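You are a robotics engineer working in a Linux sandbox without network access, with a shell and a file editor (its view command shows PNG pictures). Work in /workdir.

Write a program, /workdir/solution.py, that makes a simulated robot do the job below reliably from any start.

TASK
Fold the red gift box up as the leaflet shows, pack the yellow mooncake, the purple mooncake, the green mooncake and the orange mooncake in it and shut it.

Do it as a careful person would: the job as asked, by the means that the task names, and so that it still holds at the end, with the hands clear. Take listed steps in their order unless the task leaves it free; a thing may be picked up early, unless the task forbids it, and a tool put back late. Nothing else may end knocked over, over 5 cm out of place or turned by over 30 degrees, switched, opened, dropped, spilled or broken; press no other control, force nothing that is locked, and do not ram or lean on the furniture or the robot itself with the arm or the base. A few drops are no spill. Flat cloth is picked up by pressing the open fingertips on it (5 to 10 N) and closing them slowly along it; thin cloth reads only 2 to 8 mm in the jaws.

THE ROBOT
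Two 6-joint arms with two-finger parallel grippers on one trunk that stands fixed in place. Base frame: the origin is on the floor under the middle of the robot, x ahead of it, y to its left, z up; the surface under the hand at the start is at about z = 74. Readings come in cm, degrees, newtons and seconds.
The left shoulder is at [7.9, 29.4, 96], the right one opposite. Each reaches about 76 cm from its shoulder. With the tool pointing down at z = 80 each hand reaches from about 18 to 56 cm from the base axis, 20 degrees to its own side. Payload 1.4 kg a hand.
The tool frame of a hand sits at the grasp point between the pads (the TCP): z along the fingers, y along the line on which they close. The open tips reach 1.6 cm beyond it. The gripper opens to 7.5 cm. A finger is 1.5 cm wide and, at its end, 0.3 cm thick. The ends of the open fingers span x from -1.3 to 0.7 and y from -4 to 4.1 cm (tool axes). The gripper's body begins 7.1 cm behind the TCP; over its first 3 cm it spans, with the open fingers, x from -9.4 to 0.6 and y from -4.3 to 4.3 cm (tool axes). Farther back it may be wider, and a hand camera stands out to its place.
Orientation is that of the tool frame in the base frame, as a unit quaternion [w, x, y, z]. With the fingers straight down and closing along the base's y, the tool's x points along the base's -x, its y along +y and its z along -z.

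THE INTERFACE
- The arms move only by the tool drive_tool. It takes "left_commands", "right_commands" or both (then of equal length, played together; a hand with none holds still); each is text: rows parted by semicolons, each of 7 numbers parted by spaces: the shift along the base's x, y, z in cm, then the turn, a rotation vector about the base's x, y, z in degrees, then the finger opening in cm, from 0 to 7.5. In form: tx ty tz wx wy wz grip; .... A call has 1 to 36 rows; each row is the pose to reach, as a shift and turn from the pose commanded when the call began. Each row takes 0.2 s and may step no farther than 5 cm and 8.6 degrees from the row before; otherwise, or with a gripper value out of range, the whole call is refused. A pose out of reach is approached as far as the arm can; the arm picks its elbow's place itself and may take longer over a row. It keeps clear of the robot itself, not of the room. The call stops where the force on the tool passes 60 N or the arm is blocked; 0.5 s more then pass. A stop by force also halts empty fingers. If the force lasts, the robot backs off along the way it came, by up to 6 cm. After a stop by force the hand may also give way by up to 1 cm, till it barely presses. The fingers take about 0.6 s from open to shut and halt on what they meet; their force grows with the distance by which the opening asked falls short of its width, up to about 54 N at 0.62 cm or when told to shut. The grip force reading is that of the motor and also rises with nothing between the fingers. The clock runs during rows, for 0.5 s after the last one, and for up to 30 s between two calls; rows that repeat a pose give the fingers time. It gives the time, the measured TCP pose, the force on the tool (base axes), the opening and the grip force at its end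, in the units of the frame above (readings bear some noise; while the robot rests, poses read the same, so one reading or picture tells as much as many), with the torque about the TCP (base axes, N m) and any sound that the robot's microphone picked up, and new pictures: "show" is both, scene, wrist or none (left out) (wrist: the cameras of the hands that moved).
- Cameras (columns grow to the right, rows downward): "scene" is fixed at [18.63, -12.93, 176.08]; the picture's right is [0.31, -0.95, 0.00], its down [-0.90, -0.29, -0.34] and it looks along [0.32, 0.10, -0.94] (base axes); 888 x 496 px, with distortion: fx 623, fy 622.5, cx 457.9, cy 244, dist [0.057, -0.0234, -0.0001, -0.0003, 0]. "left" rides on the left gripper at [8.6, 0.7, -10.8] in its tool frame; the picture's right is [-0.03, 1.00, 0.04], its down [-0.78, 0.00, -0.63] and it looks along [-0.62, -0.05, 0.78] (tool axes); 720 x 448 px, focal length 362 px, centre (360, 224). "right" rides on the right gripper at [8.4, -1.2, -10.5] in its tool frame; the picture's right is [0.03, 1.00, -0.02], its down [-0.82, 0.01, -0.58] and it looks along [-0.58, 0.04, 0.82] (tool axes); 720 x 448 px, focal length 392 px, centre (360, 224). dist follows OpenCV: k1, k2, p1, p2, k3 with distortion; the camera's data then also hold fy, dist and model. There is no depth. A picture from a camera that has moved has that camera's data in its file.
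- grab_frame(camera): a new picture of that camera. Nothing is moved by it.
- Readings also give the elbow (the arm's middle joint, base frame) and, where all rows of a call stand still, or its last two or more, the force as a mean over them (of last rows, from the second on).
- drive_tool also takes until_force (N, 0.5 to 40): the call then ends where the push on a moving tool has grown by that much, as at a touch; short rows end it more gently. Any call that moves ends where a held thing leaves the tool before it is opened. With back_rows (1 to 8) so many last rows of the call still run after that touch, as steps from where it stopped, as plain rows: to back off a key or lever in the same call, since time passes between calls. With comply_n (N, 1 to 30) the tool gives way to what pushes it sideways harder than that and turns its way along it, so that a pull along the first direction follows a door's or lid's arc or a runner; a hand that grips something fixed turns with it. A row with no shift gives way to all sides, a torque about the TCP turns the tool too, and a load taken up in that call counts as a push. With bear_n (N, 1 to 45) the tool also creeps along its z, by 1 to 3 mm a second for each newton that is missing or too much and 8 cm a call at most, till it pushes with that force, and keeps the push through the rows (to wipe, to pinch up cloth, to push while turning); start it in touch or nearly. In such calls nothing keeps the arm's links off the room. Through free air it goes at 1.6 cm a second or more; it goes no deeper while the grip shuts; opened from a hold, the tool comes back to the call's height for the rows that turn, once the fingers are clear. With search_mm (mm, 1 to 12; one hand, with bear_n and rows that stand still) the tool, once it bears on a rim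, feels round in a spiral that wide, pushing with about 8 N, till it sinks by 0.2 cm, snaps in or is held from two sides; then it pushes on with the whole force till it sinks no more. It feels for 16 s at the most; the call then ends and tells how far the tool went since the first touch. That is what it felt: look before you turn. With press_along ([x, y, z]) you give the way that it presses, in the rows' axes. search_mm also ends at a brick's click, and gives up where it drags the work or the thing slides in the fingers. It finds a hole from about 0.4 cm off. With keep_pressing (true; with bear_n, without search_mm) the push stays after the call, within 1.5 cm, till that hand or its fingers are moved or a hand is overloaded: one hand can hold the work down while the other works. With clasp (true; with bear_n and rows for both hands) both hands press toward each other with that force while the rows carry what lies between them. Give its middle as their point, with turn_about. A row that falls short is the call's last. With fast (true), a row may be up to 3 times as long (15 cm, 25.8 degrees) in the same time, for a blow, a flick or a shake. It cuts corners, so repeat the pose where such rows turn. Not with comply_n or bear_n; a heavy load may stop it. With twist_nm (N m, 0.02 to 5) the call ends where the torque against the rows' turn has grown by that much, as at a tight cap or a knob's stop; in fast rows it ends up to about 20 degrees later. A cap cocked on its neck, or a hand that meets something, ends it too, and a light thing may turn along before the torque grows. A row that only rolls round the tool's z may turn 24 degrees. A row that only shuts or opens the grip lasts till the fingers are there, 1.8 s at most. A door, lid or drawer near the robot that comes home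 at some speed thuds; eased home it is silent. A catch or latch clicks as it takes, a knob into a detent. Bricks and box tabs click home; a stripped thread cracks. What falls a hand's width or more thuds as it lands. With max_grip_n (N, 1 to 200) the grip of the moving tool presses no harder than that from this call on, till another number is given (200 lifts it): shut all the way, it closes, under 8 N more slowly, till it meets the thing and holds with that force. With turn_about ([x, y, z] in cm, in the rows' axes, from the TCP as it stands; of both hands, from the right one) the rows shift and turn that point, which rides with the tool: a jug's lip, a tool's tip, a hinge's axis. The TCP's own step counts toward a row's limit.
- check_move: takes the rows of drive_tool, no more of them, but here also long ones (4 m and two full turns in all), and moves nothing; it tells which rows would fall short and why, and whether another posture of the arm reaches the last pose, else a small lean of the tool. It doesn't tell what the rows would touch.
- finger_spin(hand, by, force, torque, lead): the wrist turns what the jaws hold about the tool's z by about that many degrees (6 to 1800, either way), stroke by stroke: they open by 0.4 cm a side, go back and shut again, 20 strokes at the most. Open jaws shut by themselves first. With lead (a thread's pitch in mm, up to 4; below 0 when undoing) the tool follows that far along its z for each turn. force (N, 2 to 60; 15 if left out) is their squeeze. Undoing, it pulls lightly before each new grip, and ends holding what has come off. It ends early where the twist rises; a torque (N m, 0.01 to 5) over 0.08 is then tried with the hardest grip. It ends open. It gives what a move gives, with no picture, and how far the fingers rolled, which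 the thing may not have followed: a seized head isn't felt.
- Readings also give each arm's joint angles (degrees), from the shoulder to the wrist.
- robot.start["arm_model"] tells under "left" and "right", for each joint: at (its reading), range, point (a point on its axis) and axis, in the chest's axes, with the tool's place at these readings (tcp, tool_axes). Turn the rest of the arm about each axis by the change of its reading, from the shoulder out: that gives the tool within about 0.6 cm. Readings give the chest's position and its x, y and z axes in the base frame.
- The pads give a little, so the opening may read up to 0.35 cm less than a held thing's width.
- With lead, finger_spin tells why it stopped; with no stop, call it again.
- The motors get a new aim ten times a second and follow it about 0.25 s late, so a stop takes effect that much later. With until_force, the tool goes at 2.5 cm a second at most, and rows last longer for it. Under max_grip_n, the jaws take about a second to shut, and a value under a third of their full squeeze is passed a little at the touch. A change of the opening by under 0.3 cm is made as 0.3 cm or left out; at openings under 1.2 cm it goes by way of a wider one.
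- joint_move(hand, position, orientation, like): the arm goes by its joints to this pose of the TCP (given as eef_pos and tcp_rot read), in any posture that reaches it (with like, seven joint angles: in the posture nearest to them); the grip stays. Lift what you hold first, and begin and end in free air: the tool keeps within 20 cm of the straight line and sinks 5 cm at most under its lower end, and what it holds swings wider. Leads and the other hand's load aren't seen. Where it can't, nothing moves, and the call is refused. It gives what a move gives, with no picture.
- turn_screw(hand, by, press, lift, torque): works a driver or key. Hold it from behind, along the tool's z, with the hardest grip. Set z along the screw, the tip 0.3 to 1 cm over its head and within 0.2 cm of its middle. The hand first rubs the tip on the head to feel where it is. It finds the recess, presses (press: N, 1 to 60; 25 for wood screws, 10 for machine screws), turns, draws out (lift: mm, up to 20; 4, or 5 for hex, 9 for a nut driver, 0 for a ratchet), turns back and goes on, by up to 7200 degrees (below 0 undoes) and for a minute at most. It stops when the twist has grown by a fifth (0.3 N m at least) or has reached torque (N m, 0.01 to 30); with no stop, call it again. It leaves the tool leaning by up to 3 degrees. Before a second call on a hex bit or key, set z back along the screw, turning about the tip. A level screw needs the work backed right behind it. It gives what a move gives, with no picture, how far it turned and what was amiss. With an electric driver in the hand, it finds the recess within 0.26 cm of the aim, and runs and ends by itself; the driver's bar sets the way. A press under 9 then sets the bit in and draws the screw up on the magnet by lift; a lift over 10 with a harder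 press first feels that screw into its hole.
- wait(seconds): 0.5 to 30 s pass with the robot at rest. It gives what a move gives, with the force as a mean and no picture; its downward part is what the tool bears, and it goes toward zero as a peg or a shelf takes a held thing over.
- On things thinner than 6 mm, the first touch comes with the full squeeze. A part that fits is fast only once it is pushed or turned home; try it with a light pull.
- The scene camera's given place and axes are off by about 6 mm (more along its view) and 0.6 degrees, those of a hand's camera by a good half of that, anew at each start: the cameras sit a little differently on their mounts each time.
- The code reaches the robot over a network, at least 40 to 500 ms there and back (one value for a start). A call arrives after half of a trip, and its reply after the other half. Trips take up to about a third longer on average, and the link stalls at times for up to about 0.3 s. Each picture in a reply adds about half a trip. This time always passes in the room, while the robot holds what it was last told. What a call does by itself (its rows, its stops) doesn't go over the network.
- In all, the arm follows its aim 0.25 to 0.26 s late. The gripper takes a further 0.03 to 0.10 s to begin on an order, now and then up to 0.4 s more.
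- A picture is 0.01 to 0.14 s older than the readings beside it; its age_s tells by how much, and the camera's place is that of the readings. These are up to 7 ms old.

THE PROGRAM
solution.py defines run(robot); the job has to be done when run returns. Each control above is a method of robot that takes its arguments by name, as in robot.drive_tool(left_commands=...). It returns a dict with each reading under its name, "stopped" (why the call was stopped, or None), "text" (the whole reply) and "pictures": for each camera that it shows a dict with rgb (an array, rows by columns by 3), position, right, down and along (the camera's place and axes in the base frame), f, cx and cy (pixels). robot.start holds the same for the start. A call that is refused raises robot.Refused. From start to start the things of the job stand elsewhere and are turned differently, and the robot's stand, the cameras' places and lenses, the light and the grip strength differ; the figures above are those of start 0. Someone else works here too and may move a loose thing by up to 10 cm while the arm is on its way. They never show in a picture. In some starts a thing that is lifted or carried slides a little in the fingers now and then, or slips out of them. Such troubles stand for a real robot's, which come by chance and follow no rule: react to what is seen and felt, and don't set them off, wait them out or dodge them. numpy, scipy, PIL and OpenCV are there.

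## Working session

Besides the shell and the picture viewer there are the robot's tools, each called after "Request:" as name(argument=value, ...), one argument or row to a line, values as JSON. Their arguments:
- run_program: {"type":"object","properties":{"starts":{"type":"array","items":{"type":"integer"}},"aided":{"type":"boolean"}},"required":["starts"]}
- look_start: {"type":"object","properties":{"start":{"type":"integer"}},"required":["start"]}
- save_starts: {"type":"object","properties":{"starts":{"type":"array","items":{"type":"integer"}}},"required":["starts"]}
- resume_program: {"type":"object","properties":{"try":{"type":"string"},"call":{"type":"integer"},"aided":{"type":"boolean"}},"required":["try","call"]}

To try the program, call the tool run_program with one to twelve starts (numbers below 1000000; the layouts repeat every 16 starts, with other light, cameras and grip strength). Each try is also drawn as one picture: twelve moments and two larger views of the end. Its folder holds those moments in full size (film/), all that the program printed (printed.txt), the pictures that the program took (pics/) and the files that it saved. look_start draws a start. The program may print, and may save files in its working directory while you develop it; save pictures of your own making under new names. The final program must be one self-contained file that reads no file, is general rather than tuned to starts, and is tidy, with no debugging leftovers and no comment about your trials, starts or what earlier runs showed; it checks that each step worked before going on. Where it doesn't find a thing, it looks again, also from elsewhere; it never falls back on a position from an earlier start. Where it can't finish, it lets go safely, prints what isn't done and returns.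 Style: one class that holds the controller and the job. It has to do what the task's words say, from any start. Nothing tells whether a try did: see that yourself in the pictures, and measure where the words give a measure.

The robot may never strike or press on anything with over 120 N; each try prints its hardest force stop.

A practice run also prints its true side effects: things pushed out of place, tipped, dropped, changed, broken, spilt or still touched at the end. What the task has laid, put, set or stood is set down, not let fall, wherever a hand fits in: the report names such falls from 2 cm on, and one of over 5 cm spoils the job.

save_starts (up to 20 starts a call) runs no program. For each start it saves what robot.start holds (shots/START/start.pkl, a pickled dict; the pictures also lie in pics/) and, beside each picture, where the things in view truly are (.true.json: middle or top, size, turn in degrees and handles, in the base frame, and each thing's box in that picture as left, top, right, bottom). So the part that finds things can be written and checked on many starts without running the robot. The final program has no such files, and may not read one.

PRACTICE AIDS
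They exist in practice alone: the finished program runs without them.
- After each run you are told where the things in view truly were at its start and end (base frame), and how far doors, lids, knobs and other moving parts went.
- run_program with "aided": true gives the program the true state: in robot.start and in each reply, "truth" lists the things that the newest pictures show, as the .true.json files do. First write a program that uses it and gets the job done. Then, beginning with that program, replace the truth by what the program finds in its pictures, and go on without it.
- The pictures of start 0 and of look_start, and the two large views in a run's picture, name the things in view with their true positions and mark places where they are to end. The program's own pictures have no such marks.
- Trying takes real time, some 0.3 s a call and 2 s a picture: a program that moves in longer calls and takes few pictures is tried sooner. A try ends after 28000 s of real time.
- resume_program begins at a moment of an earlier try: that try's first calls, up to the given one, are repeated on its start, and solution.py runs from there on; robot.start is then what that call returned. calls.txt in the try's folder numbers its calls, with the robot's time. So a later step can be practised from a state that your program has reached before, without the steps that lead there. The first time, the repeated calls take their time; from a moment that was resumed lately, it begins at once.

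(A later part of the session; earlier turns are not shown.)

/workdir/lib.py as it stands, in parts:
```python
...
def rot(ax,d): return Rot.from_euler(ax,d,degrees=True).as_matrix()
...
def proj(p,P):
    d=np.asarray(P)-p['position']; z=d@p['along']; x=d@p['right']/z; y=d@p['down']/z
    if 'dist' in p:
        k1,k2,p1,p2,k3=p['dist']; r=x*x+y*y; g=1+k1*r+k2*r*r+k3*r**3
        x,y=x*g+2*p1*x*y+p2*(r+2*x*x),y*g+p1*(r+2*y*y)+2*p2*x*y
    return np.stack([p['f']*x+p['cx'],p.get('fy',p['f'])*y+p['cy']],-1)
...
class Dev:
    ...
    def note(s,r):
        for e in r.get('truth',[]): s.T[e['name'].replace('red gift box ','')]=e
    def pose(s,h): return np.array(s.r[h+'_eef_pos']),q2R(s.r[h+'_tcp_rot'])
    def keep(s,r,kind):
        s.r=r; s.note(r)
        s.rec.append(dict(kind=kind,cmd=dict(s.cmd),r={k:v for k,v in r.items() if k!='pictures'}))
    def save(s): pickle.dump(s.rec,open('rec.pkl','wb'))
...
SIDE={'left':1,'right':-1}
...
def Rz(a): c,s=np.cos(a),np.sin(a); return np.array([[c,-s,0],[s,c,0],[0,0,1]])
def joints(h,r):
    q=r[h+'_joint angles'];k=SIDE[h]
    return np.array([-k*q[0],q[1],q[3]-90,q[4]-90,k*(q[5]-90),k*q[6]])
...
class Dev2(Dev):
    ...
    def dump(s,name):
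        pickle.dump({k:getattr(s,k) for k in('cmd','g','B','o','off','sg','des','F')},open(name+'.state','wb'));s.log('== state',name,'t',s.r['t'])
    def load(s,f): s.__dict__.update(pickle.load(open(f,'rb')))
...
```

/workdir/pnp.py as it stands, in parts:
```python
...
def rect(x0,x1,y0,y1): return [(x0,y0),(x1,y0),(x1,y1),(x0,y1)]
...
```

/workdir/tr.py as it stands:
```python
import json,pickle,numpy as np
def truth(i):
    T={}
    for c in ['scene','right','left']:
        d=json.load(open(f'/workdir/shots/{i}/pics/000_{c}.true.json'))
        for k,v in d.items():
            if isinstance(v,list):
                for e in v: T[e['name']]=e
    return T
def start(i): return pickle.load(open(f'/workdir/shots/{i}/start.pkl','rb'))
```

```bash
cd /workdir; cat > vis.py <<'EOF'
from col import *
import cv2
def arc(cx,cy,rx,ry,a0,a1,n): return [(cx+rx*np.cos(t),cy+ry*np.sin(t)) for t in np.radians(np.linspace(a0,a1,n))]
def blank():
    P={}
    def add(name,parent,at,out,pts): P[name]=(parent,np.array([*at,.15]),np.cross([*out,0],Z),np.array(pts,float))
    def sym(h): return h+[(x,-y) for x,y in h[::-1]]
    add('base',None,(0,0),(1,0),sym([(-6.4,9.8),(6.4,9.8)]))
    add('front wall','base',(-6.4,0),(-1,0),sym([(-6.4,9.5),(-12.7,9.5)]))
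    add('back wall','base',(6.4,0),(1,0),sym([(6.4,9.5),(12.7,9.5)]))
    add('lid','back wall',(12.7,0),(1,0),sym([(12.7,8.76),(25.2,8.76)]))
    add('tuck flap','lid',(25.2,0),(1,0),sym([(25.2,8.25)]+arc(27.8,5.25,3,3,90,0,5)))
    for h,k in SIDE.items():
        m=lambda pts,e=1:[(e*x,k*y) for x,y in pts]
        for n,e in(('front',-1),('back',1)):
            add(f'{h} {n} ear',n+' wall',(0,9.5*k),(0,k),m([(6.7,9.5),(6.7,15.5),(10.8,15.5),(12.2,13.2),(12.4,9.5)],e))
        add(h+' outer wall','base',(0,9.8*k),(0,k),m([(-6.4,9.8),(-6.4,16.1),(6.4,16.1),(6.4,9.8)]))
        add(h+' wall top',h+' outer wall',(0,16.1*k),(0,k),m([(-6.05,16.1),(-6.05,16.8),(6.05,16.8),(6.05,16.1)]))
        add(h+' inner wall',h+' wall top',(0,16.8*k),(0,k),m([(-6.05,16.8),(-5.8,22.9),(5.8,22.9),(6.05,16.8)]))
        add(h+' lid wing','lid',(0,8.76*k),(0,k),m([(13,8.76),(14.6,12.5),(18.5,14.1),(22.6,14.1),(24.6,8.76)]))
    return P
PAN=blank()
def red(rgb):
    f=cv2.GaussianBlur(rgb.astype(np.float32),(0,0),.7)
    return (f[...,0]-f[...,1])/(f[...,0]+f[...,1]+12)
def getpic(p): return {k:(np.array(v,float) if isinstance(v,list) else v) for k,v in p.items()}
def boxframe(T):
    b=T['red gift box'];B=rot('z',b['yaw']+90);o=np.array([*b['centre'][:2],b['foot_top_z'][0]])
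    if 'left inner wall' in T and 'right inner wall' in T:
        v=np.array(T['left inner wall']['handles'][0])-T['right inner wall']['handles'][0];B=Rz(np.arctan2(-v[0],v[1]))
    return o,B
EOF
cat > t1.py <<'EOF'
from vis import *
from tr import *
for i in range(24):
    s=start(i);T={k.replace('red gift box ',''):v for k,v in truth(i).items()};o,B=boxframe(T);out=[]
    for c in ('scene','left','right'):
        p=getpic(s['pictures'][c]);m=np.zeros(p['rgb'].shape[:2],np.uint8)
        for n,(_,_,_,q) in PAN.items():
            W=np.c_[q,q[:,0]*0]@B.T+o
            if ((W-p['position'])@p['along']).min()>3: cv2.fillPoly(m,[proj(p,W).astype(np.int32)],1)
        k=np.ones((9,9) if c=='scene' else (41,41),np.uint8);r=red(p['rgb'])
        a=cv2.erode(m,k)>0;b=(cv2.dilate(m,k,iterations=3)>0)&(cv2.dilate(m,k)==0)
        a&=r>.2
        if a.sum()<50: out.append(' '*40);continue
        out.append('%s %s|%s'%(np.percentile(r[a],[10,50]),np.median(p['rgb'][a],0).astype(int),np.percentile(r[b],[60,95])))
    print(i,*out)
EOF
python3 t1.py
```

```text
0 [0.43 0.46] [110  37  21]|[0.22 0.24] [0.4  0.42] [108  40  22]|[0.2  0.26] [0.46 0.49] [137  42  27]|[0.26 0.34]
1 [0.39 0.46] [85 28 26]|[0.13 0.18] [0.38 0.4 ] [119  47  38]|[0.14 0.15] [0.43 0.46] [108  37  28]|[0.15 0.17]
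2 [0.43 0.46] [95 32 34]|[0.13 0.15] [0.45 0.48] [122  39  40]|[0.15 0.52] [0.46 0.49] [121  38  44]|[0.16 0.41]
3 [0.38 0.41] [102  39  30]|[0.1  0.24] [0.37 0.38] [101  41  34]|[0.11 0.17] [0.38 0.4 ] [121  48  38]|[0.12 0.45]
4 [0.39 0.42] [125  47  38]|[0.03 0.09] [0.39 0.41] [173  69  47]|[0.06 0.11] [0.4  0.42] [135  52  32]|[0.06 0.11]
5 [0.45 0.48] [110  35  23]|[0.22 0.25] [0.39 0.42] [122  46  40]|[0.18 0.3 ] [0.43 0.46] [117  40  24]|[0.21 0.3 ]
6 [0.35 0.37] [83 34 25]|[0.07 0.09] [0.42 0.45] [102  35  19]|[0.13 0.24] [0.43 0.45] [139  49  31]|[0.15 0.17]
7 [0.38 0.4 ] [87 34 35]|[0.11 0.13] [0.42 0.44] [118  41  43]|[0.13 0.29] [0.38 0.43] [104  37  29]|[0.14 0.4 ]
8 [0.35 0.42] [95 35 27]|[0.21 0.26] [0.43 0.46] [113  38  23]|[0.23 0.42] [0.4  0.42] [107  40  30]|[0.24 0.47]
9 [0.34 0.37] [101  43  41]|[0.16 0.35] [0.42 0.45] [114  39  37]|[0.25 0.48] [0.39 0.41] [121  46  36]|[0.2  0.48]
10 [0.36 0.39] [94 37 36]|[0.14 0.35] [0.43 0.45] [102  35  40]|[0.21 0.24] [0.41 0.43] [121  44  43]|[0.16 0.2 ]
11 [0.36 0.38] [114  47  39]|[0.11 0.12] [0.39 0.41] [140  54  47]|[0.15 0.18] [0.37 0.4 ] [132  53  54]|[0.11 0.28]
12 [0.4  0.42] [109  41  35]|[0.1  0.11] [0.36 0.38] [103  43  40]|[0.05 0.12] [0.39 0.42] [127  49  44]|[0.07 0.1 ]
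13 [0.37 0.4 ] [105  42  37]|[0.1  0.12] [0.41 0.43] [134  49  47]|[0.13 0.34] [0.46 0.48] [157  51  32]|[0.19 0.4 ]
14 [0.4  0.43] [93 33 30]|[0.11 0.43] [0.39 0.41] [111  43  29]|[0.09 0.19] [0.37 0.4 ] [100  40  32]|[0.09 0.23]
15 [0.4  0.45] [118  41  42]|[0.08 0.12] [0.4  0.43] [117  43  34]|[0.11 0.36] [0.43 0.45] [131  45  45]|[0.13 0.49]
16 [0.37 0.39] [121  49  44]|[0.09 0.11] [0.41 0.43] [127  47  41]|[0.11 0.19] [0.35 0.37] [153  66  56]|[0.1  0.29]
17 [0.37 0.4 ] [93 37 38]|[0.09 0.12] [0.47 0.49] [161  52  48]|[0.2  0.22] [0.38 0.4 ] [194  79  85]|[0.12 0.14]
18 [0.36 0.4 ] [85 33 25]|[0.08 0.12] [0.37 0.4 ] [110  44  37]|[0.09 0.45] [0.43 0.45] [119  41  36]|[0.13 0.43]
19 [0.45 0.49] [118  36  29]|[0.2  0.43] [0.41 0.43] [133  48  41]|[0.14 0.32] [0.43 0.46] [126  43  38]|[0.2 0.5]
20 [0.37 0.41] [94 36 23]|[0.1  0.12] [0.42 0.44] [91 31 24]|[0.13 0.2 ] [0.42 0.45] [96 33 22]|[0.16 0.43]
21 [0.42 0.44] [98 34 35]|[0.15 0.17] [0.42 0.44] [119  43  34]|[0.15 0.44] [0.39 0.41] [110  42  38]|[0.13 0.31]
22 [0.41 0.43] [121  45  30]|[0.21 0.23] [0.4  0.42] [138  52  38]|[0.22 0.27] [0.42 0.43] [147  54  39]|[0.21 0.24]
23 [0.41 0.43] [117  42  29]|[0.11 0.12] [0.37 0.39] [115  47  38]|[0.08 0.3 ] [0.37 0.43] [124  45  35]|[0.11 0.41]
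```

```bash
cd /workdir; cat >> vis.py <<'EOF'
def inside(q,pts):
    e=np.roll(q,-1,0)-q;c=e[:,0]*(pts[:,None,1]-q[:,1])-e[:,1]*(pts[:,None,0]-q[:,0])
    return (c>=0).all(1)|(c<=0).all(1)
def rim(step=.5):
    out=[]
    for i,(n,(_,_,_,q)) in enumerate(PAN.items()):
        for a,b in zip(q,np.roll(q,-1,0)):
            l=np.linalg.norm(b-a);t=(b-a)/l;nn=np.array([t[1],-t[0]]);nn*=np.sign(nn@(a-q.mean(0)));m=max(1,int(l/step))
            for s in (np.arange(m)+.5)/m:
                p=a+(b-a)*s
                if not any(inside(v[3],(p+nn*.1)[None])[0] for v in PAN.values()) and not(p[0]<-12 and abs(p[1])<1.3): out.append([i,*p,*nn])
    return np.array(out)
RIM=rim()
def level(r): return np.median(r[r>.33])
def campic(p,x):
    Q=vr(x[3:])@np.array([p['right'],p['down'],p['along']]).T
    return dict(p,position=p['position']+x[:3],right=Q[:,0],down=Q[:,1],along=Q[:,2])
def fitflat(p,o,B,x=None):
    r=red(p['rgb']);m=np.clip((r-level(r)+.1)/.06,-1,1).astype(np.float32)
    keep=np.array([not any(inside(v[3],(s[1:3]+s[3:]*.8)[None])[0] for v in PAN.values()) for s in RIM]);S=RIM[keep]
    P=np.c_[S[:,1:3],S[:,0]*0+.3]@B.T+o;N=np.c_[S[:,3:],S[:,0]*0]@B.T;Tn=np.cross(N,Z)
    x=np.zeros(6) if x is None else x.copy();H,W=m.shape;dark=((r<.12)&(p['rgb'].max(2)<75)).astype(np.float32)
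    for reach in (50,40,30,20,14,10,6,4,3,3,3):
        c=campic(p,x);u=proj(c,P);t=proj(c,P+.1*Tn)-u;n=t[:,::-1]*[1,-1]/np.linalg.norm(t,axis=1)[:,None];n*=np.sign(((proj(c,P+.1*N)-u)*n).sum(1))[:,None]
        w=max(2,reach//5);s=np.arange(-reach-w,reach+w+1);g=(u[:,None]+n[:,None]*s[:,None]).astype(np.float32)
        v=cv2.remap(m,g,None,cv2.INTER_LINEAR,borderMode=cv2.BORDER_REPLICATE);cs=np.cumsum(np.c_[v[:,:1]*0,v],1)
        j=np.arange(w,len(s)-w);e=((cs[:,j]-cs[:,j-w])-(cs[:,j+w+1]-cs[:,j+1]))/(2*w)
        b=(e-.3*(s[j]/reach)**2).argmax(1);I=np.arange(len(b));d=s[j][b]+(cs[I,j[b]+3]-cs[I,j[b]-2])/2
        q=(u+n*(d+7)[:,None]).astype(np.float32)[:,None]
        ok=(e[I,b]>.5)&(u>3).all(1)&(u<[W-4,H-4]).all(1)&((P-c['position'])@c['along']>3)&(cv2.remap(dark,q,None,cv2.INTER_NEAREST)[:,0]<.5)
        J=np.array([((proj(campic(p,x+1e-3*k),P)-u)*n).sum(1)*1e3 for k in np.eye(6)]).T[ok];d=d[ok];dx=np.zeros(6)
        for _ in range(5):
            wt=1/(1+((d-J@dx)/(reach/4))**2)**2;A=J.T*wt@J+np.diag([1,1,1,.1,.1,.1])*reach**2*.1;dx=np.linalg.solve(A,J.T*wt@d)
        x+=dx
    res=d-J@dx
    return x,(np.abs(res)<1.5).sum(),np.median(np.abs(res)),A,(u+n*0)[ok],np.where(keep)[0][ok],res
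EOF
cat > t1.py <<'EOF'
from vis import *
import glob
ALL={};acc=0;cnt=0
gx,gy=np.meshgrid(np.arange(33,-15,-.05),np.arange(25,-25,-.05),indexing='ij')
for f in sorted(glob.glob('runs/016_*')):
    rec=pickle.load(open(f+'/rec.pkl','rb'));o,B=boxframe(pickle.load(open(f+'/T.pkl','rb')));prev=None
    for i,e in enumerate(rec):
        if e['kind']!='pic' or e['cam']=='scene': continue
        h=e['cam'];p=getpic(e['pic']);x,n,md,A,u,_,_=fitflat(p,o,B);tcp=np.array(e['r'][h+'_eef_pos']);a=joints(h,e['r'])
        print(f[-7:],h[0],n,'%.2f'%md,x,'tcp',p['position']+x[:3]+vr(x[3:])@(tcp-p['position'])-tcp,np.round(a))
        ALL.setdefault((f,h),[]).append(dict(x=x,n=n,A=A,a=a,da=a-joints(h,rec[i-2]['r']),cam=p['position'],tcp=tcp,R=q2R(e['r'][h+'_tcp_rot']),o=o))
        if n>120:
            G=np.stack([gx,gy,gx*0+.3],-1)@B.T+o;im=cv2.remap(p['rgb'],proj(campic(p,x),G).astype(np.float32),None,cv2.INTER_LINEAR).astype(np.float32)
            w=cv2.erode((cv2.blur(im[...,0]-im[...,2],(15,15))>20).astype(np.float32),np.ones((25,25)))[...,None];acc=acc+im*w;cnt=cnt+w
pickle.dump(ALL,open('cal.pkl','wb'))
im=np.clip(acc/(cnt+1e-3)*1.5,0,255).astype(np.uint8)[...,::-1].copy();cv2.imwrite('v/rect0.png',im)
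for n,(_,_,_,q) in PAN.items():
    for x,y in q: cv2.circle(im,(int(round((25-y)*20)),int(round((33-x)*20))),1,(255,255,0),-1)
cv2.imwrite('v/rect.png',im)
EOF
python3 t1.py | awk 'NR<=14 || (NR>56 && NR<=70)'
```

```text
_start0 l 206 0.32 [-0.63 -0.14 -0.14 -1.58  1.59  1.69] tcp [-0.8  -0.03 -0.4 ] [-52.  33.  -7. -30.  23.  33.]
_start0 l 174 0.24 [-0.54 -0.04 -0.01 -1.24  1.66  1.41] tcp [-0.77  0.07 -0.33] [-48.  31.   3. -42.  19.  42.]
_start0 l 160 0.21 [-0.24  0.41  0.23 -1.89  0.71  2.27] tcp [-0.21  0.42  0.25] [-14.  33. -17. -21. -19.  18.]
_start0 l 130 0.24 [-0.3   0.75  0.04 -1.    2.28  2.22] tcp [-0.36  0.55  0.21] [-35.  34.  -9. -26.  -1. -52.]
_start0 l 191 0.32 [-0.69  0.3   0.08 -1.58  1.47  1.68] tcp [-0.69  0.22  0.16] [-24.  33.  -8. -32.  -9. -21.]
_start0 l 113 0.15 [-0.06  0.16  0.66 -1.4   1.41  1.74] tcp [-0.27  0.16  0.49] [-24.  38.  -9. -39. -18.  42.]
_start0 l 107 0.18 [-0.71  0.77 -0.24 -1.51  1.78  2.58] tcp [-0.61  0.58 -0.04] [-36.  48. -26. -25.  -3. -38.]
_start0 l 152 0.21 [-0.1  -0.04  0.09 -1.51  1.44  1.83] tcp [-0.4   0.08 -0.25] [-45.  48. -22. -29.  16.  58.]
_start0 l 185 0.29 [-0.67  0.08  0.35 -1.65  1.77  2.14] tcp [-0.63  0.16  0.31] [-17.  20.  15. -46. -21.  -2.]
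_start0 l 186 0.33 [-0.1   0.16  0.41 -2.04  1.16  1.34] tcp [-0.34  0.04  0.15] [-34.  31.   0. -40.   3.  56.]
_start0 l 142 0.23 [-0.16  0.04  0.32 -2.1   1.22  1.35] tcp [-0.41  0.02 -0.04] [-34.  27.  17. -60.  12.  61.]
_start0 l 179 0.20 [-0.66  0.65 -0.45 -1.74  1.99  1.91] tcp [-0.75  0.58 -0.45] [-51.  18.  10. -38.  20. -17.]
_start0 l 202 0.25 [-0.61 -0.04  0.1  -1.46  0.82  2.05] tcp [-0.57 -0.04  0.13] [-31.  29. -17. -15.   1.  -0.]
_start0 l 154 0.18 [-0.56  0.06  0.05 -1.81  1.66  1.37] tcp [-0.73  0.09 -0.21] [-43.  36.  -3. -45.  16.  27.]
_start3 l 192 0.31 [-1.07 -0.21  0.26 -2.11  0.42  1.  ] tcp [-1.11 -0.32  0.22] [-56.  47. -29. -25.  18.  51.]
_start3 l 172 0.21 [-0.71  0.6   0.52 -2.16 -0.9   1.56] tcp [-0.42  0.42  0.81] [-26.  44. -33. -17. -18.  30.]
_start3 l 132 0.21 [-0.59  0.9   0.02 -2.65  0.03  1.77] tcp [-0.33  0.4   0.42] [-45.  50. -39. -13.  -1. -42.]
_start3 l 185 0.23 [-0.83  0.59  0.22 -2.24 -0.45  0.97] tcp [-0.62  0.31  0.57] [-35.  46. -28. -24.  -7. -10.]
_start3 l 131 0.17 [-0.85  0.35  0.84 -1.95 -0.44  0.86] tcp [-0.73  0.12  0.99] [-35.  49. -30. -32. -16.  54.]
_start3 l 200 0.20 [-1.04  0.47  0.46 -2.19 -0.47  0.88] tcp [-0.85  0.3   0.83] [-31.  26.   4. -46. -19.  12.]
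_start3 l 193 0.32 [-0.65  0.13  0.7  -2.45 -0.16  1.  ] tcp [-0.65 -0.12  0.67] [-44.  46. -27. -27.   4.  66.]
_start3 l 132 0.20 [-0.79  0.28  0.62 -2.64  0.02  0.54] tcp [-0.82  0.03  0.48] [-44.  40.  -6. -47.  15.  71.]
_start3 l 174 0.26 [-0.94  0.57 -0.11 -2.55  0.56  1.4 ] tcp [-0.87  0.27  0.14] [-59.  38. -21. -24.  21.  -8.]
_start3 l 166 0.26 [-1.06 -0.11  0.13 -2.17 -0.01  0.95] tcp [-1.03 -0.22  0.2 ] [-51.  54. -38. -26.  20.  35.]
_start3 l 128 0.18 [-1.12  0.4   0.58 -1.89 -0.33  0.28] tcp [-1.07  0.21  0.72] [-38.  41.  -2. -66.  -2.  51.]
_start3 l 203 0.25 [-0.85  0.55  0.36 -2.28 -0.79  1.3 ] tcp [-0.52  0.35  0.81] [-25.  42. -31. -20. -18.  -6.]
_start3 l 135 0.19 [-0.62  0.71 -0.01 -2.55  0.08  1.81] tcp [-0.37  0.2   0.36] [-46.  57. -48. -10.  -0. -44.]
_start3 l 208 0.39 [-0.72 -0.06  0.32 -2.25  0.07  1.36] tcp [-0.73 -0.19  0.31] [-48.  55. -49.  -9.  11.  48.]
```

View /workdir/v/rect.png

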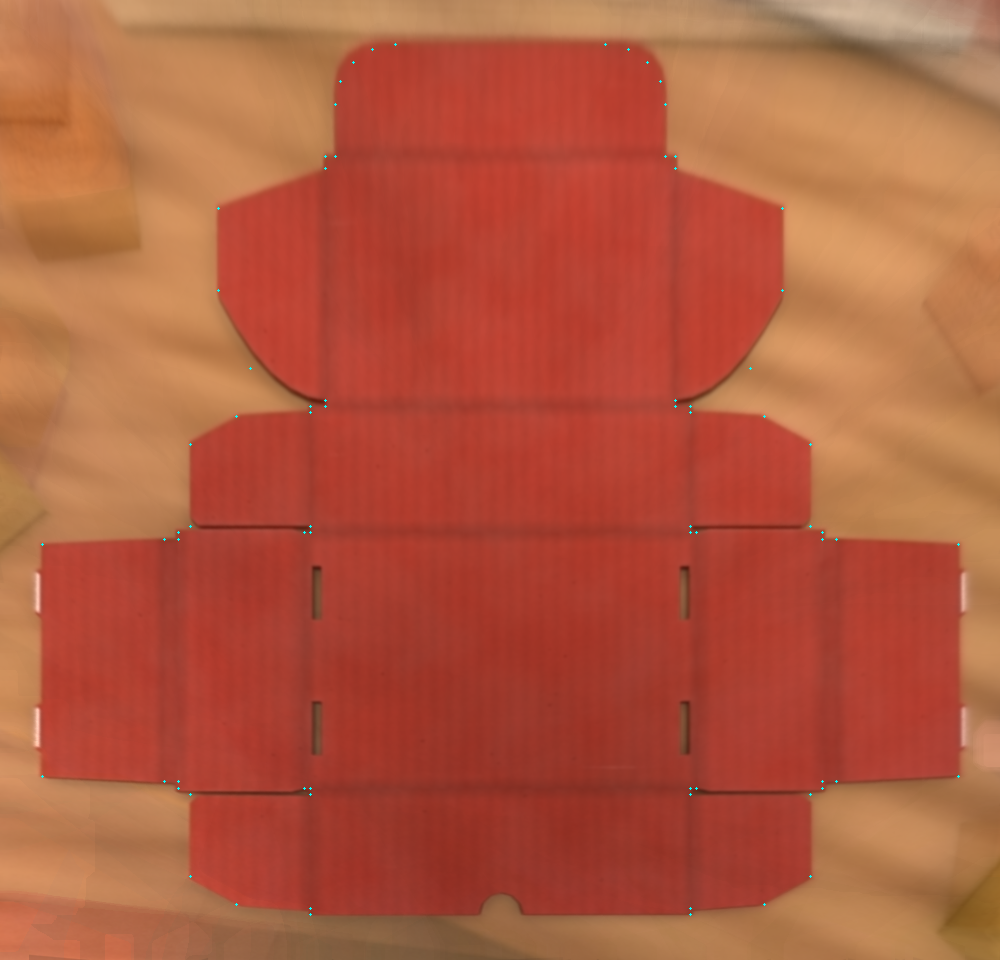

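```bash
cd /workdir; sed -i 's/(13,8.76),(14.6,12.5),(18.5,14.1)/(13,8.76),(13.2,9.7),(13.9,10.9),(15.2,12.3),(18.1,14.1)/; s/arc(27.8,5.25,3,3,90,0,5)/arc(28.2,5.45,2.8,2.8,90,0,5)/' vis.py; python3 t1.py >/dev/null; cat > t2.py <<'EOF'
from vis import *
from scipy.optimize import least_squares
ALL=pickle.load(open('cal.pkl','rb'))
def grav(h,a):
    p,R,P,A=fk(h,a,True);tau=np.zeros(6)
    for m,c,n in((1.3,(P[1]+P[2])/2,2),(.9,(P[2]+P[3])/2,3),(.45,P[3],3),(.35,P[4],4),(.9,p+R@[-3,0,-11],6)):
        for j in range(n): tau[j]+=np.cross(c-P[j],[0,0,-m*9.81])@A[j]/100
    return tau
def design(h,e,mode):
    a=e['a'];J=jac(h,a,e['cam']);J[:3]*=np.pi/180;R=e['R'];cols=[J]
    M=np.zeros((6,6));M[:3,:3]=R;M[3:,3:]=R;cols.append(M);pr=[3]*6+[.3]*3+[.4]*3
    if 'b' in mode: cols.append(J*np.sign(e['da']));pr+=[.3]*6
    if 'g' in mode: cols.append((J*grav(h,a))[:,1:]);pr+=[.2,.2,1,1,1]
    if 's' in mode: cols.append(J*a/100);pr+=[1]*6
    if 'o' in mode: cols.append(np.eye(6)[:,:3]);pr+=[.3]*3
    return np.hstack(cols),np.array(pr)
for mode in('','b','g','s','o','bg','bgso'):
  print('mode',mode);tot=[]
  for (f,h),E in ALL.items():
    E=[e for e in E if e['n']>80];H=0;b=0
    for e in E:
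        D,pr=design(h,e,mode);W=np.linalg.inv(np.linalg.inv(e['A'])*4+np.diag([.03]*3+[.05]*3)**2);H=H+D.T@W@D;b=b+D.T@W@e['x']
    t=np.linalg.solve(H+np.diag(1/pr**2),b);r=np.array([e['x']-design(h,e,mode)[0]@t for e in E])
    rt=np.array([x[:3]+np.cross(np.radians(x[3:]),e['tcp']-e['cam']) for x,e in zip(r,E)]);tot.append(np.r_[rt.std(0),r[:,3:].std(0)])
    if mode in('','bg'): print(f[-7:],h[0],len(E),tot[-1][:3],t)
  print('  ->',np.mean(tot,0)*10)
EOF
python3 t2.py
```

```text
mode 
_start0 l 14 [0.09 0.16 0.07] [ 1.21  0.48  1.28 -1.21 -1.93  0.98  0.38 -0.32 -0.86  0.22 -0.24  0.01]
_start0 r 14 [0.11 0.18 0.12] [ 0.18  0.32  0.13 -0.16 -0.94  0.93 -0.06  0.24 -0.07  0.27 -0.25 -0.06]
start10 l 14 [0.18 0.15 0.12] [ 0.68  0.96 -1.55  3.1   0.99 -1.33  0.01 -0.18  0.18 -0.5   0.21  0.13]
start10 r 14 [0.19 0.3  0.11] [-0.44 -0.88  2.18 -2.88  1.39 -1.63  0.57  0.41 -0.45  0.48 -0.13 -0.12]
_start3 l 14 [0.1  0.26 0.1 ] [ 0.7  -0.91  2.42 -2.58 -2.    0.51  0.8  -0.26 -0.92 -0.3  -0.67 -0.19]
_start3 r 14 [0.09 0.27 0.09] [ 1.48 -1.08  1.65 -3.17 -2.39  3.42 -0.22  0.64  0.11 -0.3  -0.65 -0.3 ]
_start6 l 14 [0.1  0.15 0.1 ] [ 0.94 -0.08  1.33 -2.04 -2.23  0.94 -0.09 -0.45 -0.16 -0.29 -0.22  0.05]
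_start6 r 14 [0.1  0.17 0.14] [-0.17  1.06 -0.55  1.31 -2.02 -1.2  -0.14  0.55  0.39  0.13  0.18 -0.25]
  -> [1.19 2.06 1.07 2.76 2.15 3.32]
mode b
  -> [1.13 1.99 1.06 2.57 1.75 2.27]
mode g
  -> [1.06 2.01 0.97 2.83 1.98 3.05]
mode s
  -> [1.03 1.81 0.97 2.68 1.95 2.77]
mode o
  -> [0.88 1.7  0.92 2.34 1.73 3.21]
mode bg
_start0 l 14 [0.08 0.14 0.08] [ 1.13 -0.65  1.64 -1.05 -1.93  1.14  0.3  -0.3  -0.53  0.16 -0.05  0.   -0.02 -0.07  0.   -0.07 -0.12 -0.33  0.05 -0.02 -0.31  1.04 -0.46]
_start0 r 14 [0.1  0.18 0.1 ] [ 0.18  0.6  -0.6   0.17 -1.1   0.83  0.06  0.18 -0.11 -0.03 -0.35 -0.1  -0.07 -0.09  0.02 -0.09 -0.12 -0.18  0.01  0.02  0.15 -0.3   1.  ]
start10 l 14 [0.13 0.14 0.1 ] [ 0.7   1.57 -3.01  3.35  1.06 -1.38  0.09 -0.22  0.12 -0.36  0.13 -0.01 -0.11 -0.12  0.01 -0.09 -0.09 -0.26 -0.01  0.14  1.58 -1.26 -0.05]
start10 r 14 [0.15 0.23 0.09] [-0.17 -3.49  2.84 -2.89  1.27 -1.97  0.37  0.32 -0.12  0.5   0.25 -0.15 -0.12 -0.03  0.06 -0.   -0.07 -0.17  0.17  0.    0.12  2.12  0.69]
_start3 l 14 [0.11 0.21 0.07] [ 0.56 -3.76  4.25 -2.76 -1.88  0.73  0.69 -0.16 -0.69 -0.19 -0.45 -0.12 -0.04 -0.07 -0.06 -0.07 -0.07 -0.12  0.19 -0.23  0.27  0.84  1.34]
_start3 r 14 [0.08 0.25 0.09] [ 1.52 -2.06  1.62 -3.29 -2.3   3.32 -0.32  0.62  0.16 -0.3  -0.67 -0.28 -0.07 -0.07  0.05  0.1  -0.21 -0.12  0.09  0.06  0.41 -0.68  0.19]
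_start6 l 14 [0.1  0.14 0.09] [ 0.98 -1.59  0.65 -2.02 -2.27  0.97 -0.15 -0.47  0.06 -0.31 -0.09  0.08 -0.05 -0.05  0.04 -0.09 -0.13 -0.18  0.1   0.2   0.04  0.37 -0.98]
_start6 r 14 [0.1  0.2  0.14] [-0.28  1.89 -0.13  1.78 -1.91 -1.04 -0.04  0.56  0.2   0.12  0.07 -0.24 -0.03 -0.11 -0.   -0.09 -0.04 -0.17 -0.02 -0.18 -0.89 -0.49  2.37]
  -> [1.05 1.86 0.95 2.6  1.7  2.05]
mode bgso
  -> [0.81 1.38 0.86 1.9  1.33 1.68]
```

```bash
cd /workdir; cat > t3.py <<'EOF'
from vis import *
from scipy.optimize import minimize
exec(open('t2.py').read().split('def design')[0])
def tw(w,o,c): return np.r_[np.cross(w,c-o)*np.pi/180,w]
def groups(h,e):
    a=e['a'];c=e['cam'];J=jac(h,a,c);J[:3]*=np.pi/180;R=e['R'];G={};p,_,P,A=fk(h,a,True);ar=np.radians(a)
    G['j123']=J[:,:3];G['j456']=J[:,3:];G['mt']=np.r_[R,0*R];G['mr']=np.r_[0*R,R]
    G['b123']=(J*np.sign(e['da']))[:,:3];G['b456']=(J*np.sign(e['da']))[:,3:];g=J*grav(h,a);G['g23']=g[:,1:3];G['g456']=g[:,3:]
    G['s123']=(J*a/100)[:,:3];G['s456']=(J*a/100)[:,3:]
    G['ot']=np.eye(6)[:,:3];G['boxyaw']=tw(Z,e['o'],c)[:,None];G['btilt']=np.array([tw(w,P[0],c) for w in np.eye(3)[:2]]).T
    Rs=[Rz(ar[0])]+[Rz(ar[0])@Ry(ar[1:k].sum()) for k in(2,3,4)];Rs.append(Rs[-1]@Rx(ar[4]));Rs.append(R)
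    G['lt']=np.hstack([np.r_[Q,0*Q] for Q in Rs[:5]]);G['lr']=np.array([tw(w,o,c) for Q,o in zip(Rs,P) for w in Q.T]).T
    G['ecc']=np.hstack([J*np.sin(ar),J*np.cos(ar)]);G['ecc2']=np.hstack([J*np.sin(2*ar),J*np.cos(2*ar)])
    return G
D=[]
for (f,h),E in ALL.items():
    E=[e for e in E if e['n']>80];G=[groups(h,e) for e in E];K={k:(lambda M:M@M.T)(np.vstack([g[k] for g in G])) for k in G[0]}
    from scipy.linalg import block_diag
    K['meas']=block_diag(*[np.linalg.inv(e['A']) for e in E]);K['nt']=np.diag([1,1,1,0,0,0.]*len(E));K['nr']=np.diag([0,0,0,1,1,1.]*len(E))
    D.append((K,np.concatenate([e['x'] for e in E]),E))
names=list(D[0][0])
def nll(l):
    t=0
    for K,y,_ in D:
        C=sum(np.exp(2*v)*K[n] for n,v in zip(names,l));t+=np.linalg.slogdet(C)[1]+y@np.linalg.solve(C,y)
    return t
r=minimize(nll,np.full(len(names),-1.5),method='L-BFGS-B',bounds=[(-6,2)]*len(names));print({n:round(float(np.exp(v)),3) for n,v in zip(names,r.x)})
for K,y,E in D:
    Ci=np.linalg.inv(sum(np.exp(2*v)*K[n] for n,v in zip(names,r.x)));al=Ci@y;o=[]
    for i,e in enumerate(E):
        s=slice(6*i,6*i+6);x=np.linalg.solve(Ci[s,s],al[s]);o.append(np.r_[x[:3]+np.cross(np.radians(x[3:]),e['tcp']-e['cam']),x[3:]])
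    print(np.std(o,0))
EOF
python3 t3.py
```

```text
{'j123': 0.005, 'j456': 1.907, 'mt': 0.326, 'mr': 0.108, 'b123': 0.058, 'b456': 0.146, 'g23': 0.025, 'g456': 0.007, 's123': 0.08, 's456': 0.003, 'ot': 0.554, 'boxyaw': 0.487, 'btilt': 0.624, 'lt': 0.002, 'lr': 0.137, 'ecc': 0.003, 'ecc2': 0.071, 'meas': 1.063, 'nt': 0.067, 'nr': 0.104}
[0.08 0.17 0.08 0.14 0.23 0.19]
[0.1  0.18 0.05 0.11 0.11 0.24]
[0.1  0.13 0.08 0.13 0.13 0.13]
[0.13 0.14 0.05 0.2  0.11 0.17]
[0.12 0.17 0.05 0.19 0.13 0.13]
[0.1  0.16 0.06 0.2  0.14 0.12]
[0.09 0.12 0.07 0.14 0.18 0.13]
[0.14 0.21 0.1  0.16 0.18 0.25]
```

```bash
cd /workdir; cat > t4.py <<'EOF'
from vis import *
import glob
rows=[]
for f in sorted(glob.glob('runs/016_*'))[:3]:
    rec=pickle.load(open(f+'/rec.pkl','rb'));ims=[]
    for h in SIDE:
        e=[e for e in rec if e['kind']=='pic' and e['cam']==h][0];p=getpic(e['pic']);R=q2R(e['r'][h+'_tcp_rot']);t=np.array(e['r'][h+'_eef_pos']);g=e['r'][h+'_width']
        c=proj(p,t+R@[0,0,0]).astype(int);K=2.5;x0,y0=c[0]-150,c[1]-50
        im=cv2.resize(p['rgb'][y0:y0+120,x0:x0+300,::-1],None,fx=K,fy=K,interpolation=cv2.INTER_CUBIC);im=(255*(im/255)**.55).astype(np.uint8)
        for k in(1,-1):
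            for q,col in(([.6,0,1.6],(0,255,0)),([-.6,0,1.6],(255,255,0)),([.6,0,-2],(0,255,0)),([-5,0,-2.6],(255,255,0)),([.6,2.2,-4.5],(0,255,255))):
                u=(proj(p,t+R@((np.array(q)+[0,g/2,0])*[1,k,1]))-[x0,y0]+.5)*K;cv2.circle(im,tuple(u.astype(int)),2,col,-1)
        ims.append(im[::-1,::-1]);print(R.T@(p['position']-t),R.T@p['along'],p['f'])
    rows.append(np.hstack(ims))
cv2.imwrite('v/m.png',np.vstack(rows))
EOF
python3 t4.py
```

```text
[  8.45   0.69 -10.71] [-0.63 -0.05  0.78] 361.6
[  8.3   -1.07 -10.45] [-0.58  0.04  0.81] 391.7
[  8.29   0.84 -10.54] [-0.58 -0.04  0.81] 316.9
[  8.52  -0.2  -10.81] [-0.66  0.04  0.75] 389.4
[  7.78   0.96 -10.95] [-0.57 -0.07  0.82] 345.9
[  7.88  -1.44 -10.59] [-0.63  0.04  0.77] 395.3
```

View /workdir/v/m.png

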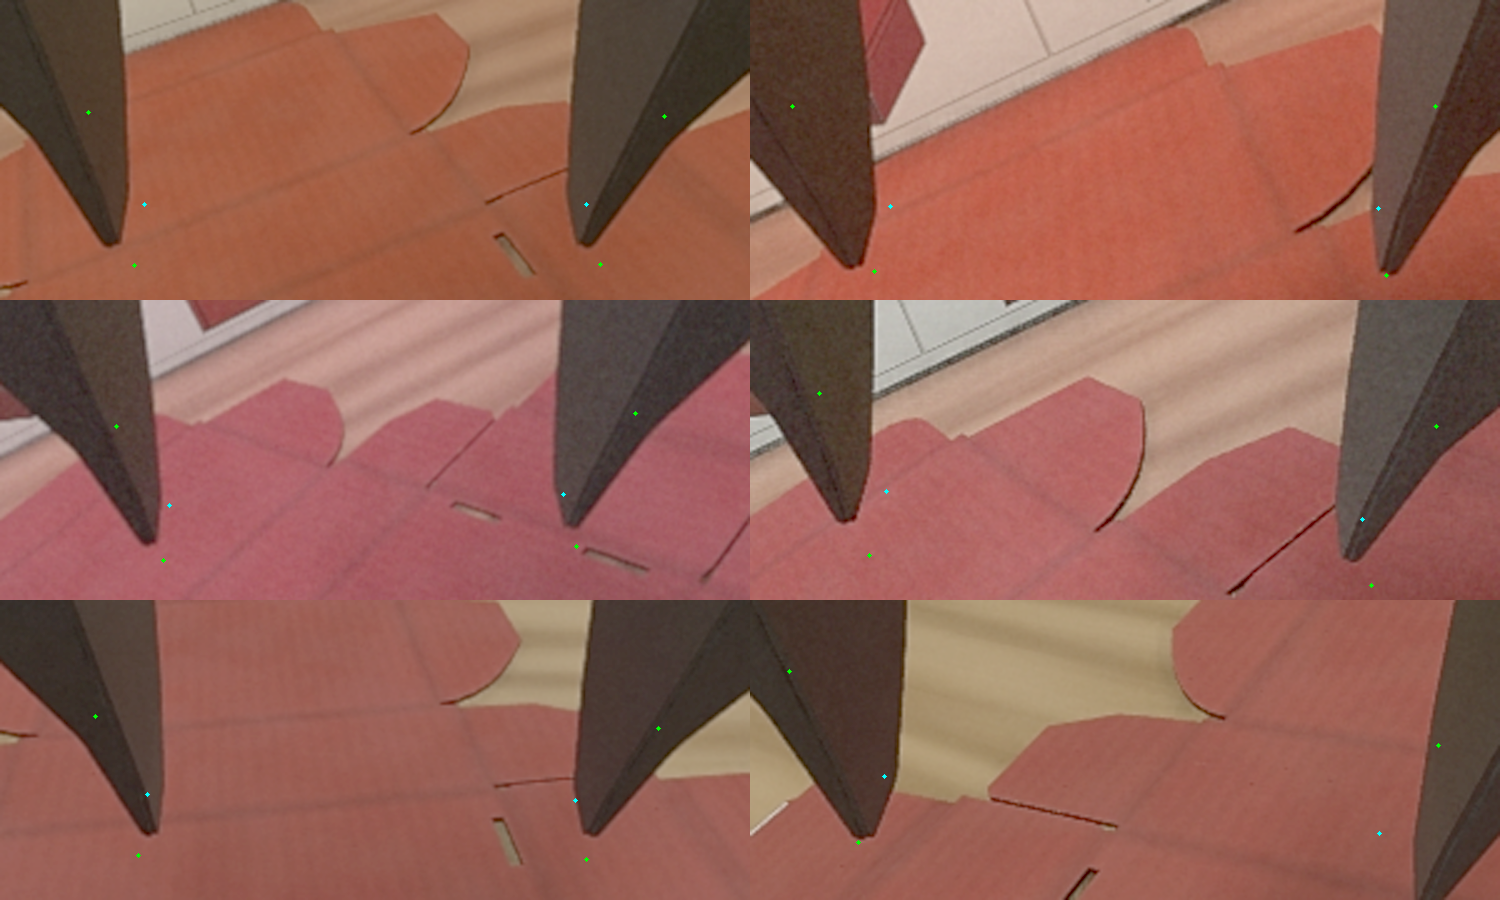

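```bash
cd /workdir; cat >> vis.py <<'EOF'
def findtip(bright,u):
    x0,y0=np.round(u).astype(int)-45;w=cv2.GaussianBlur(bright[y0:y0+110,x0:x0+90].astype(np.float32),(0,0),.8)
    lo,hi=np.percentile(w[-15:],12),np.percentile(w[:25],30)
    n,lab,st,_=cv2.connectedComponentsWithStats((w<(lo+hi)/2).astype(np.uint8))
    if n<2 or hi<1.8*lo: return None
    k=1+st[1:,4].argmax();ys,xs=np.nonzero(lab==k);top=ys<ys.min()+3
    if ys.min()==0 or top.sum()>30 or ys.max()<109: return None
    return np.array([x0+xs[top].mean(),y0+ys.min()-.5])
EOF
cat > t4.py <<'EOF'
from vis import *
from tr import *
from scipy.optimize import least_squares
D=[]
for i in range(24):
    s=start(i)
    for h in SIDE:
        p=getpic(s['pictures'][h]);R=q2R(s[h+'_tcp_rot']);t=np.array(s[h+'_eef_pos']);g=s[h+'_width']
        U=[findtip(p['rgb'][...,0],proj(p,t+R@[.3,k*(g/2+.1),1.6])) for k in(1,-1)]
        if all(u is not None for u in U): D.append((p,R,t,g,np.array(U)))
def res(x): return np.array([(proj(p,t+np.array([[x[0],k*(g/2+x[1]),1.55] for k in(1,-1)])@R.T)-U).ravel() for p,R,t,g,U in D])
r=least_squares(lambda x:res(x).ravel(),[.3,.1]);print(len(D),r.x);e=res(r.x)
print('lateral',((e[:,0]+e[:,2])/2).std(),'vert',((e[:,1]+e[:,3])/2).std(),'sep',(e[:,0]-e[:,2]).std(),'roll',(e[:,1]-e[:,3]).std(),np.abs(e).max())
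print(np.round(e[:,0]-e[:,2],1),np.round(e[:,1]-e[:,3],1))
import glob
for f in sorted(glob.glob('runs/016_*')):
    rec=pickle.load(open(f+'/rec.pkl','rb'))
    for h in SIDE:
        E=[e for e in rec if e['kind']=='pic' and e['cam']==h][::3];e=E[0];p=getpic(e['pic']);R=q2R(e['r'][h+'_tcp_rot']);t=np.array(e['r'][h+'_eef_pos']);g=e['r'][h+'_width']
        P=t+np.array([[r.x[0],k*(g/2+r.x[1]),1.55] for k in(1,-1)])@R.T
        U=np.array([findtip(np.max([e['pic']['rgb'][...,0] for e in E],0),u) for u in proj(p,P)])
        q=least_squares(lambda x:(proj(dict(p,position=p['position']+R@x),P)-U).ravel(),np.zeros(3));print(f[-7:],h,q.x)
EOF
python3 t4.py; cat >> t3.py <<'EOF'
for (K,y,E),key in zip(D,ALL):
    al=np.linalg.solve(sum(np.exp(2*v)*K[n] for n,v in zip(names,r.x)),y)
    print(key[0][-7:],key[1][0],*[(n,np.exp(2*r.x[names.index(n)])*np.vstack([groups(key[1],e)[n] for e in E]).T@al) for n in('mt','ot','btilt','boxyaw')])
EOF
python3 t3.py | tail -8 | sed 's/array//g'
```

```text
43 [0.52 0.24]
lateral 7.735141807679659 vert 6.941063347225381 sep 10.303380767842075 roll 4.602774303271631 39.95933531046222
[-20.9   0.4   5.5  -1.   -1.    6.8  11.3  -7.9   2.6  17.6   8.7  -6.9  -0.2   6.9  -1.8 -35.1   9.4  -6.3   4.3   5.4  -3.9 -36.1   3.9   6.3   0.6  -2.4   3.4  -2.6   0.6   8.6   4.4   6.2  -1.3
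   9.6   7.7   5.8  -6.9  -3.7 -11.5   2.8   3.3   2.4   5.8] [ 16.3   0.7  -0.7  -1.4   0.1   0.2   0.1  -2.1   0.8   1.1  -1.1  -0.6  -1.    1.    0.6 -16.1  -1.   -0.6   1.2  -0.7   1.   18.9   0.7  -0.7  -0.1   0.8  -0.2  -0.8   0.2   0.8   0.1  -0.8   0.8
   0.4   0.1   1.8   0.2   1.9  -1.4  -0.1  -1.6  -1.3  -1.1]
_start0 left [ 0.47 -0.28 -0.37]
_start0 right [ 0.01 -0.17 -0.16]
start10 left [ 0.45 -0.13 -0.27]
start10 right [ 0.63 -0.37 -0.39]
_start3 left [ 0.76  0.21 -0.75]
_start3 right [-0.2   0.39  0.2 ]
_start6 left [-0.06 -0.33  0.4 ]
_start6 right [0.12 0.37 0.31]
_start0 l ('mt', ([ 0.21, -0.17, -0.23])) ('ot', ([ 0.08,  0.78, -0.  ])) ('btilt', ([0.71, 0.01])) ('boxyaw', ([0.57]))
_start0 r ('mt', ([-0.13,  0.08, -0.21])) ('ot', ([-0.05,  0.3 , -0.54])) ('btilt', ([-0.37, -0.72])) ('boxyaw', ([0.14]))
start10 l ('mt', ([ 0.22, -0.09, -0.06])) ('ot', ([ 0.98, -0.19,  0.04])) ('btilt', ([ 0.37, -0.37])) ('boxyaw', ([-0.01]))
start10 r ('mt', ([ 0.13,  0.2 , -0.22])) ('ot', ([-0.77, -0.56, -0.35])) ('btilt', ([-0.34, -0.73])) ('boxyaw', ([-0.4]))
_start3 l ('mt', ([ 0.4 ,  0.04, -0.61])) ('ot', ([-0.57,  0.77,  0.21])) ('btilt', ([ 0.56, -0.51])) ('boxyaw', ([0.66]))
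_start3 r ('mt', ([-0.5 ,  0.59,  0.2 ])) ('ot', ([-1.2 ,  0.61, -0.31])) ('btilt', ([ 0.24, -0.77])) ('boxyaw', ([-0.13]))
_start6 l ('mt', ([-0.3 , -0.27,  0.28])) ('ot', ([-0.37,  0.62, -0.11])) ('btilt', ([ 0.57, -0.44])) ('boxyaw', ([0.68]))
_start6 r ('mt', ([-0.22,  0.5 ,  0.55])) ('ot', ([ 0.25, -0.03, -0.49])) ('btilt', ([-0.72, -1.13])) ('boxyaw', ([0.22]))
```

```bash
cd /workdir; cat > t5.py <<'EOF'
from vis import *
import glob
exec(open('t2.py').read().split('def design')[0])
for f in sorted(glob.glob('runs/016_*')):
    rec=pickle.load(open(f+'/rec.pkl','rb'))
    for h in SIDE:
        E=[e for e in rec if e['kind']=='drive'];A=np.array([joints(h,e['r']) for e in E]);C=np.array([ik(h,*e['cmd'][h]) for e in E])
        err=(A-C)[1:];dm=C[1:]-A[:-1];G=np.array([grav(h,a) for a in A[1:]]);o=[]
        for j in range(6):
            k=np.abs(dm[:,j])>3;s=np.sign(dm[k,j]);M=np.c_[-s,s*0+1];c=np.linalg.lstsq(M,err[k,j],rcond=None)[0];o.append('%.2f%+.2f(%.2f)'%(*c,(err[k,j]-M@c).std()))
        print(f[-7:],h[0],*o)
        if f[-1] in '3':
            for j in(1,2,3):
                k=np.abs(dm[:,j])>3;print('   ',j,sorted([(int(np.sign(s)),round(g,1),round(e,2)) for s,g,e in zip(dm[k,j].tolist(),G[k,j].tolist(),err[k,j].tolist())]))
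print(E[-1]['r']['text'])
EOF
python3 t5.py; sed -i "s/r=least_squares(lambda x:res(x).ravel(),\[.3,.1\])/D=[d for d,e in zip(D,res([.3,.1])) if abs(e[1]-e[3])<3];r=least_squares(lambda x:res(x).ravel(),[.3,.1])/" t4.py; python3 t4.py | head -2
```

```text
_start0 l 0.14+0.00(0.19) 1.18-0.02(0.35) 0.84+0.31(0.36) 1.03-0.26(0.41) 1.31+0.23(0.50) 1.70+0.07(0.58)
_start0 r 0.09+0.05(0.22) 1.60+0.06(0.42) 0.93+0.26(0.53) 1.54+0.16(0.60) 1.28+0.11(0.49) 1.65-0.03(0.55)
start10 l 0.19-0.03(0.33) 1.03+0.38(0.53) 0.42-0.25(0.58) 1.26+0.41(0.79) 1.33-0.01(0.33) 1.65+0.05(0.54)
start10 r 0.24-0.05(0.24) 1.29+0.11(0.23) 0.71+0.16(0.53) 1.27+0.28(0.64) 1.17+0.11(0.49) 2.11+0.32(0.43)
_start3 l 0.21+0.02(0.31) 1.44+0.01(0.28) 1.12+0.23(0.46) 1.21-0.09(0.59) 1.11+0.16(0.50) 1.85+0.12(0.49)
    1 [(-1, 5.6, 0.9), (-1, 9.1, 1.2), (-1, 10.6, 1.46), (-1, 10.7, 1.73), (-1, 10.9, 1.68), (-1, 11.2, 1.31), (-1, 11.4, 1.54), (-1, 12.2, 1.84), (1, 11.5, -1.16), (1, 11.6, -1.73), (1, 11.7, -1.37), (1, 11.9, -1.05), (1, 12.3, -1.7), (1, 12.3, -1.57)]
    2 [(-1, 5.2, 2.25), (-1, 5.3, 1.17), (-1, 5.4, 0.49), (-1, 5.4, 0.98), (-1, 5.4, 1.37), (-1, 5.4, 1.72), (-1, 5.4, 1.77), (-1, 5.5, 1.1), (1, 5.3, -1.25), (1, 5.3, -0.38), (1, 5.4, -1.14), (1, 5.4, -0.48), (1, 5.5, -1.2)]
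    3 [(-1, 0.0, 0.74), (-1, 0.1, 0.36), (-1, 0.2, 0.33), (-1, 0.2, 1.2), (-1, 0.3, 1.13), (-1, 0.3, 1.73), (-1, 0.6, 2.3), (1, -0.1, -1.55), (1, 0.0, -1.24), (1, 0.0, -1.02), (1, -0.0, -0.53), (1, 0.1, -2.14), (1, 0.2, -1.31)]
_start3 r 0.04-0.02(0.31) 1.25+0.07(0.33) 0.98+0.15(0.39) 1.47+0.17(0.57) 1.33+0.14(0.49) 1.54+0.08(0.85)
    1 [(-1, 5.6, 0.6), (-1, 6.4, 1.07), (-1, 7.4, 1.64), (-1, 7.8, 1.24), (-1, 8.4, 2.05), (1, 8.1, -1.03), (1, 9.0, -1.33), (1, 9.0, -1.2), (1, 9.1, -1.04), (1, 9.3, -1.11), (1, 9.8, -1.13), (1, 10.7, -1.48), (1, 11.4, -1.06)]
    2 [(-1, 4.7, 0.9), (-1, 5.2, 0.86), (-1, 5.3, 1.06), (-1, 5.3, 1.14), (-1, 5.3, 1.15), (-1, 5.3, 1.72), (-1, 5.5, 1.0), (-1, 5.5, 1.23), (1, 4.1, -0.7), (1, 5.0, -1.64), (1, 5.0, -1.0), (1, 5.2, -0.91), (1, 5.2, 0.12), (1, 5.4, -0.84)]
    3 [(-1, -0.0, 0.6), (-1, 0.2, 0.88), (-1, 0.2, 0.97), (-1, 0.2, 2.33), (-1, 0.2, 2.41), (-1, 0.4, 1.73), (-1, 0.4, 2.6), (1, -0.1, -1.3), (1, -0.0, -1.7), (1, -0.0, -1.26), (1, 0.0, -1.03), (1, -0.0, -0.88), (1, 0.1, -1.2), (1, 0.2, -1.81), (1, 0.2, -1.2)]
_start6 l 0.19+0.07(0.16) 1.25-0.14(0.50) 0.88+0.44(0.40) 1.40-0.18(0.80) 1.44+0.20(0.45) 1.68+0.15(0.67)
_start6 r 0.12-0.10(0.17) 1.62-0.06(0.43) 1.02+0.25(0.63) 1.88+0.20(0.94) 1.24+0.08(0.67) 1.31-0.06(0.46)
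t: 72.2
left_eef_pos: [31.85, 42.28, 101.06]
left_tcp_rot: [0.12, -0.218, 0.968, 0.031]
left_wrist_force: [-0.9, -1.3, -1.4]
left_torque: [0.03, -0.05, 0.01]
left_width: 0.0
left_gripper_force: 38.5
left_joint angles: [-25.1, -0.1, 0.0, 96.9, 69.0, 90.5, 0.2]
left_elbow: [7.79, 30.8, 122.41]
right_eef_pos: [32.55, -42.86, 102.04]
right_tcp_rot: [0.13, 0.21, 0.968, -0.039]
right_wrist_force: [1.6, -1.7, 1.4]
right_torque: [0.0, -0.06, 0.03]
right_width: 0.0
right_gripper_force: 32.1
right_joint angles: [-25.1, 0.8, 0.0, 93.9, 69.7, 91.0, -0.8]
right_elbow: [8.08, -31.01, 122.39]
right joints allow a turn about the tool's z of: [120.0, -120.0]
chest position: [-0.01, 0.01, 96.0]
chest axes: [[1.0, 0.0, 0.0], [0.0, 1.0, 0.0], [0.0, 0.0, 1.0]]
37 [0.48 0.19]
lateral 5.703585561183739 vert 6.3024931387143095 sep 5.671856015639226 roll 0.7920933142290049 19.06663916855723
```

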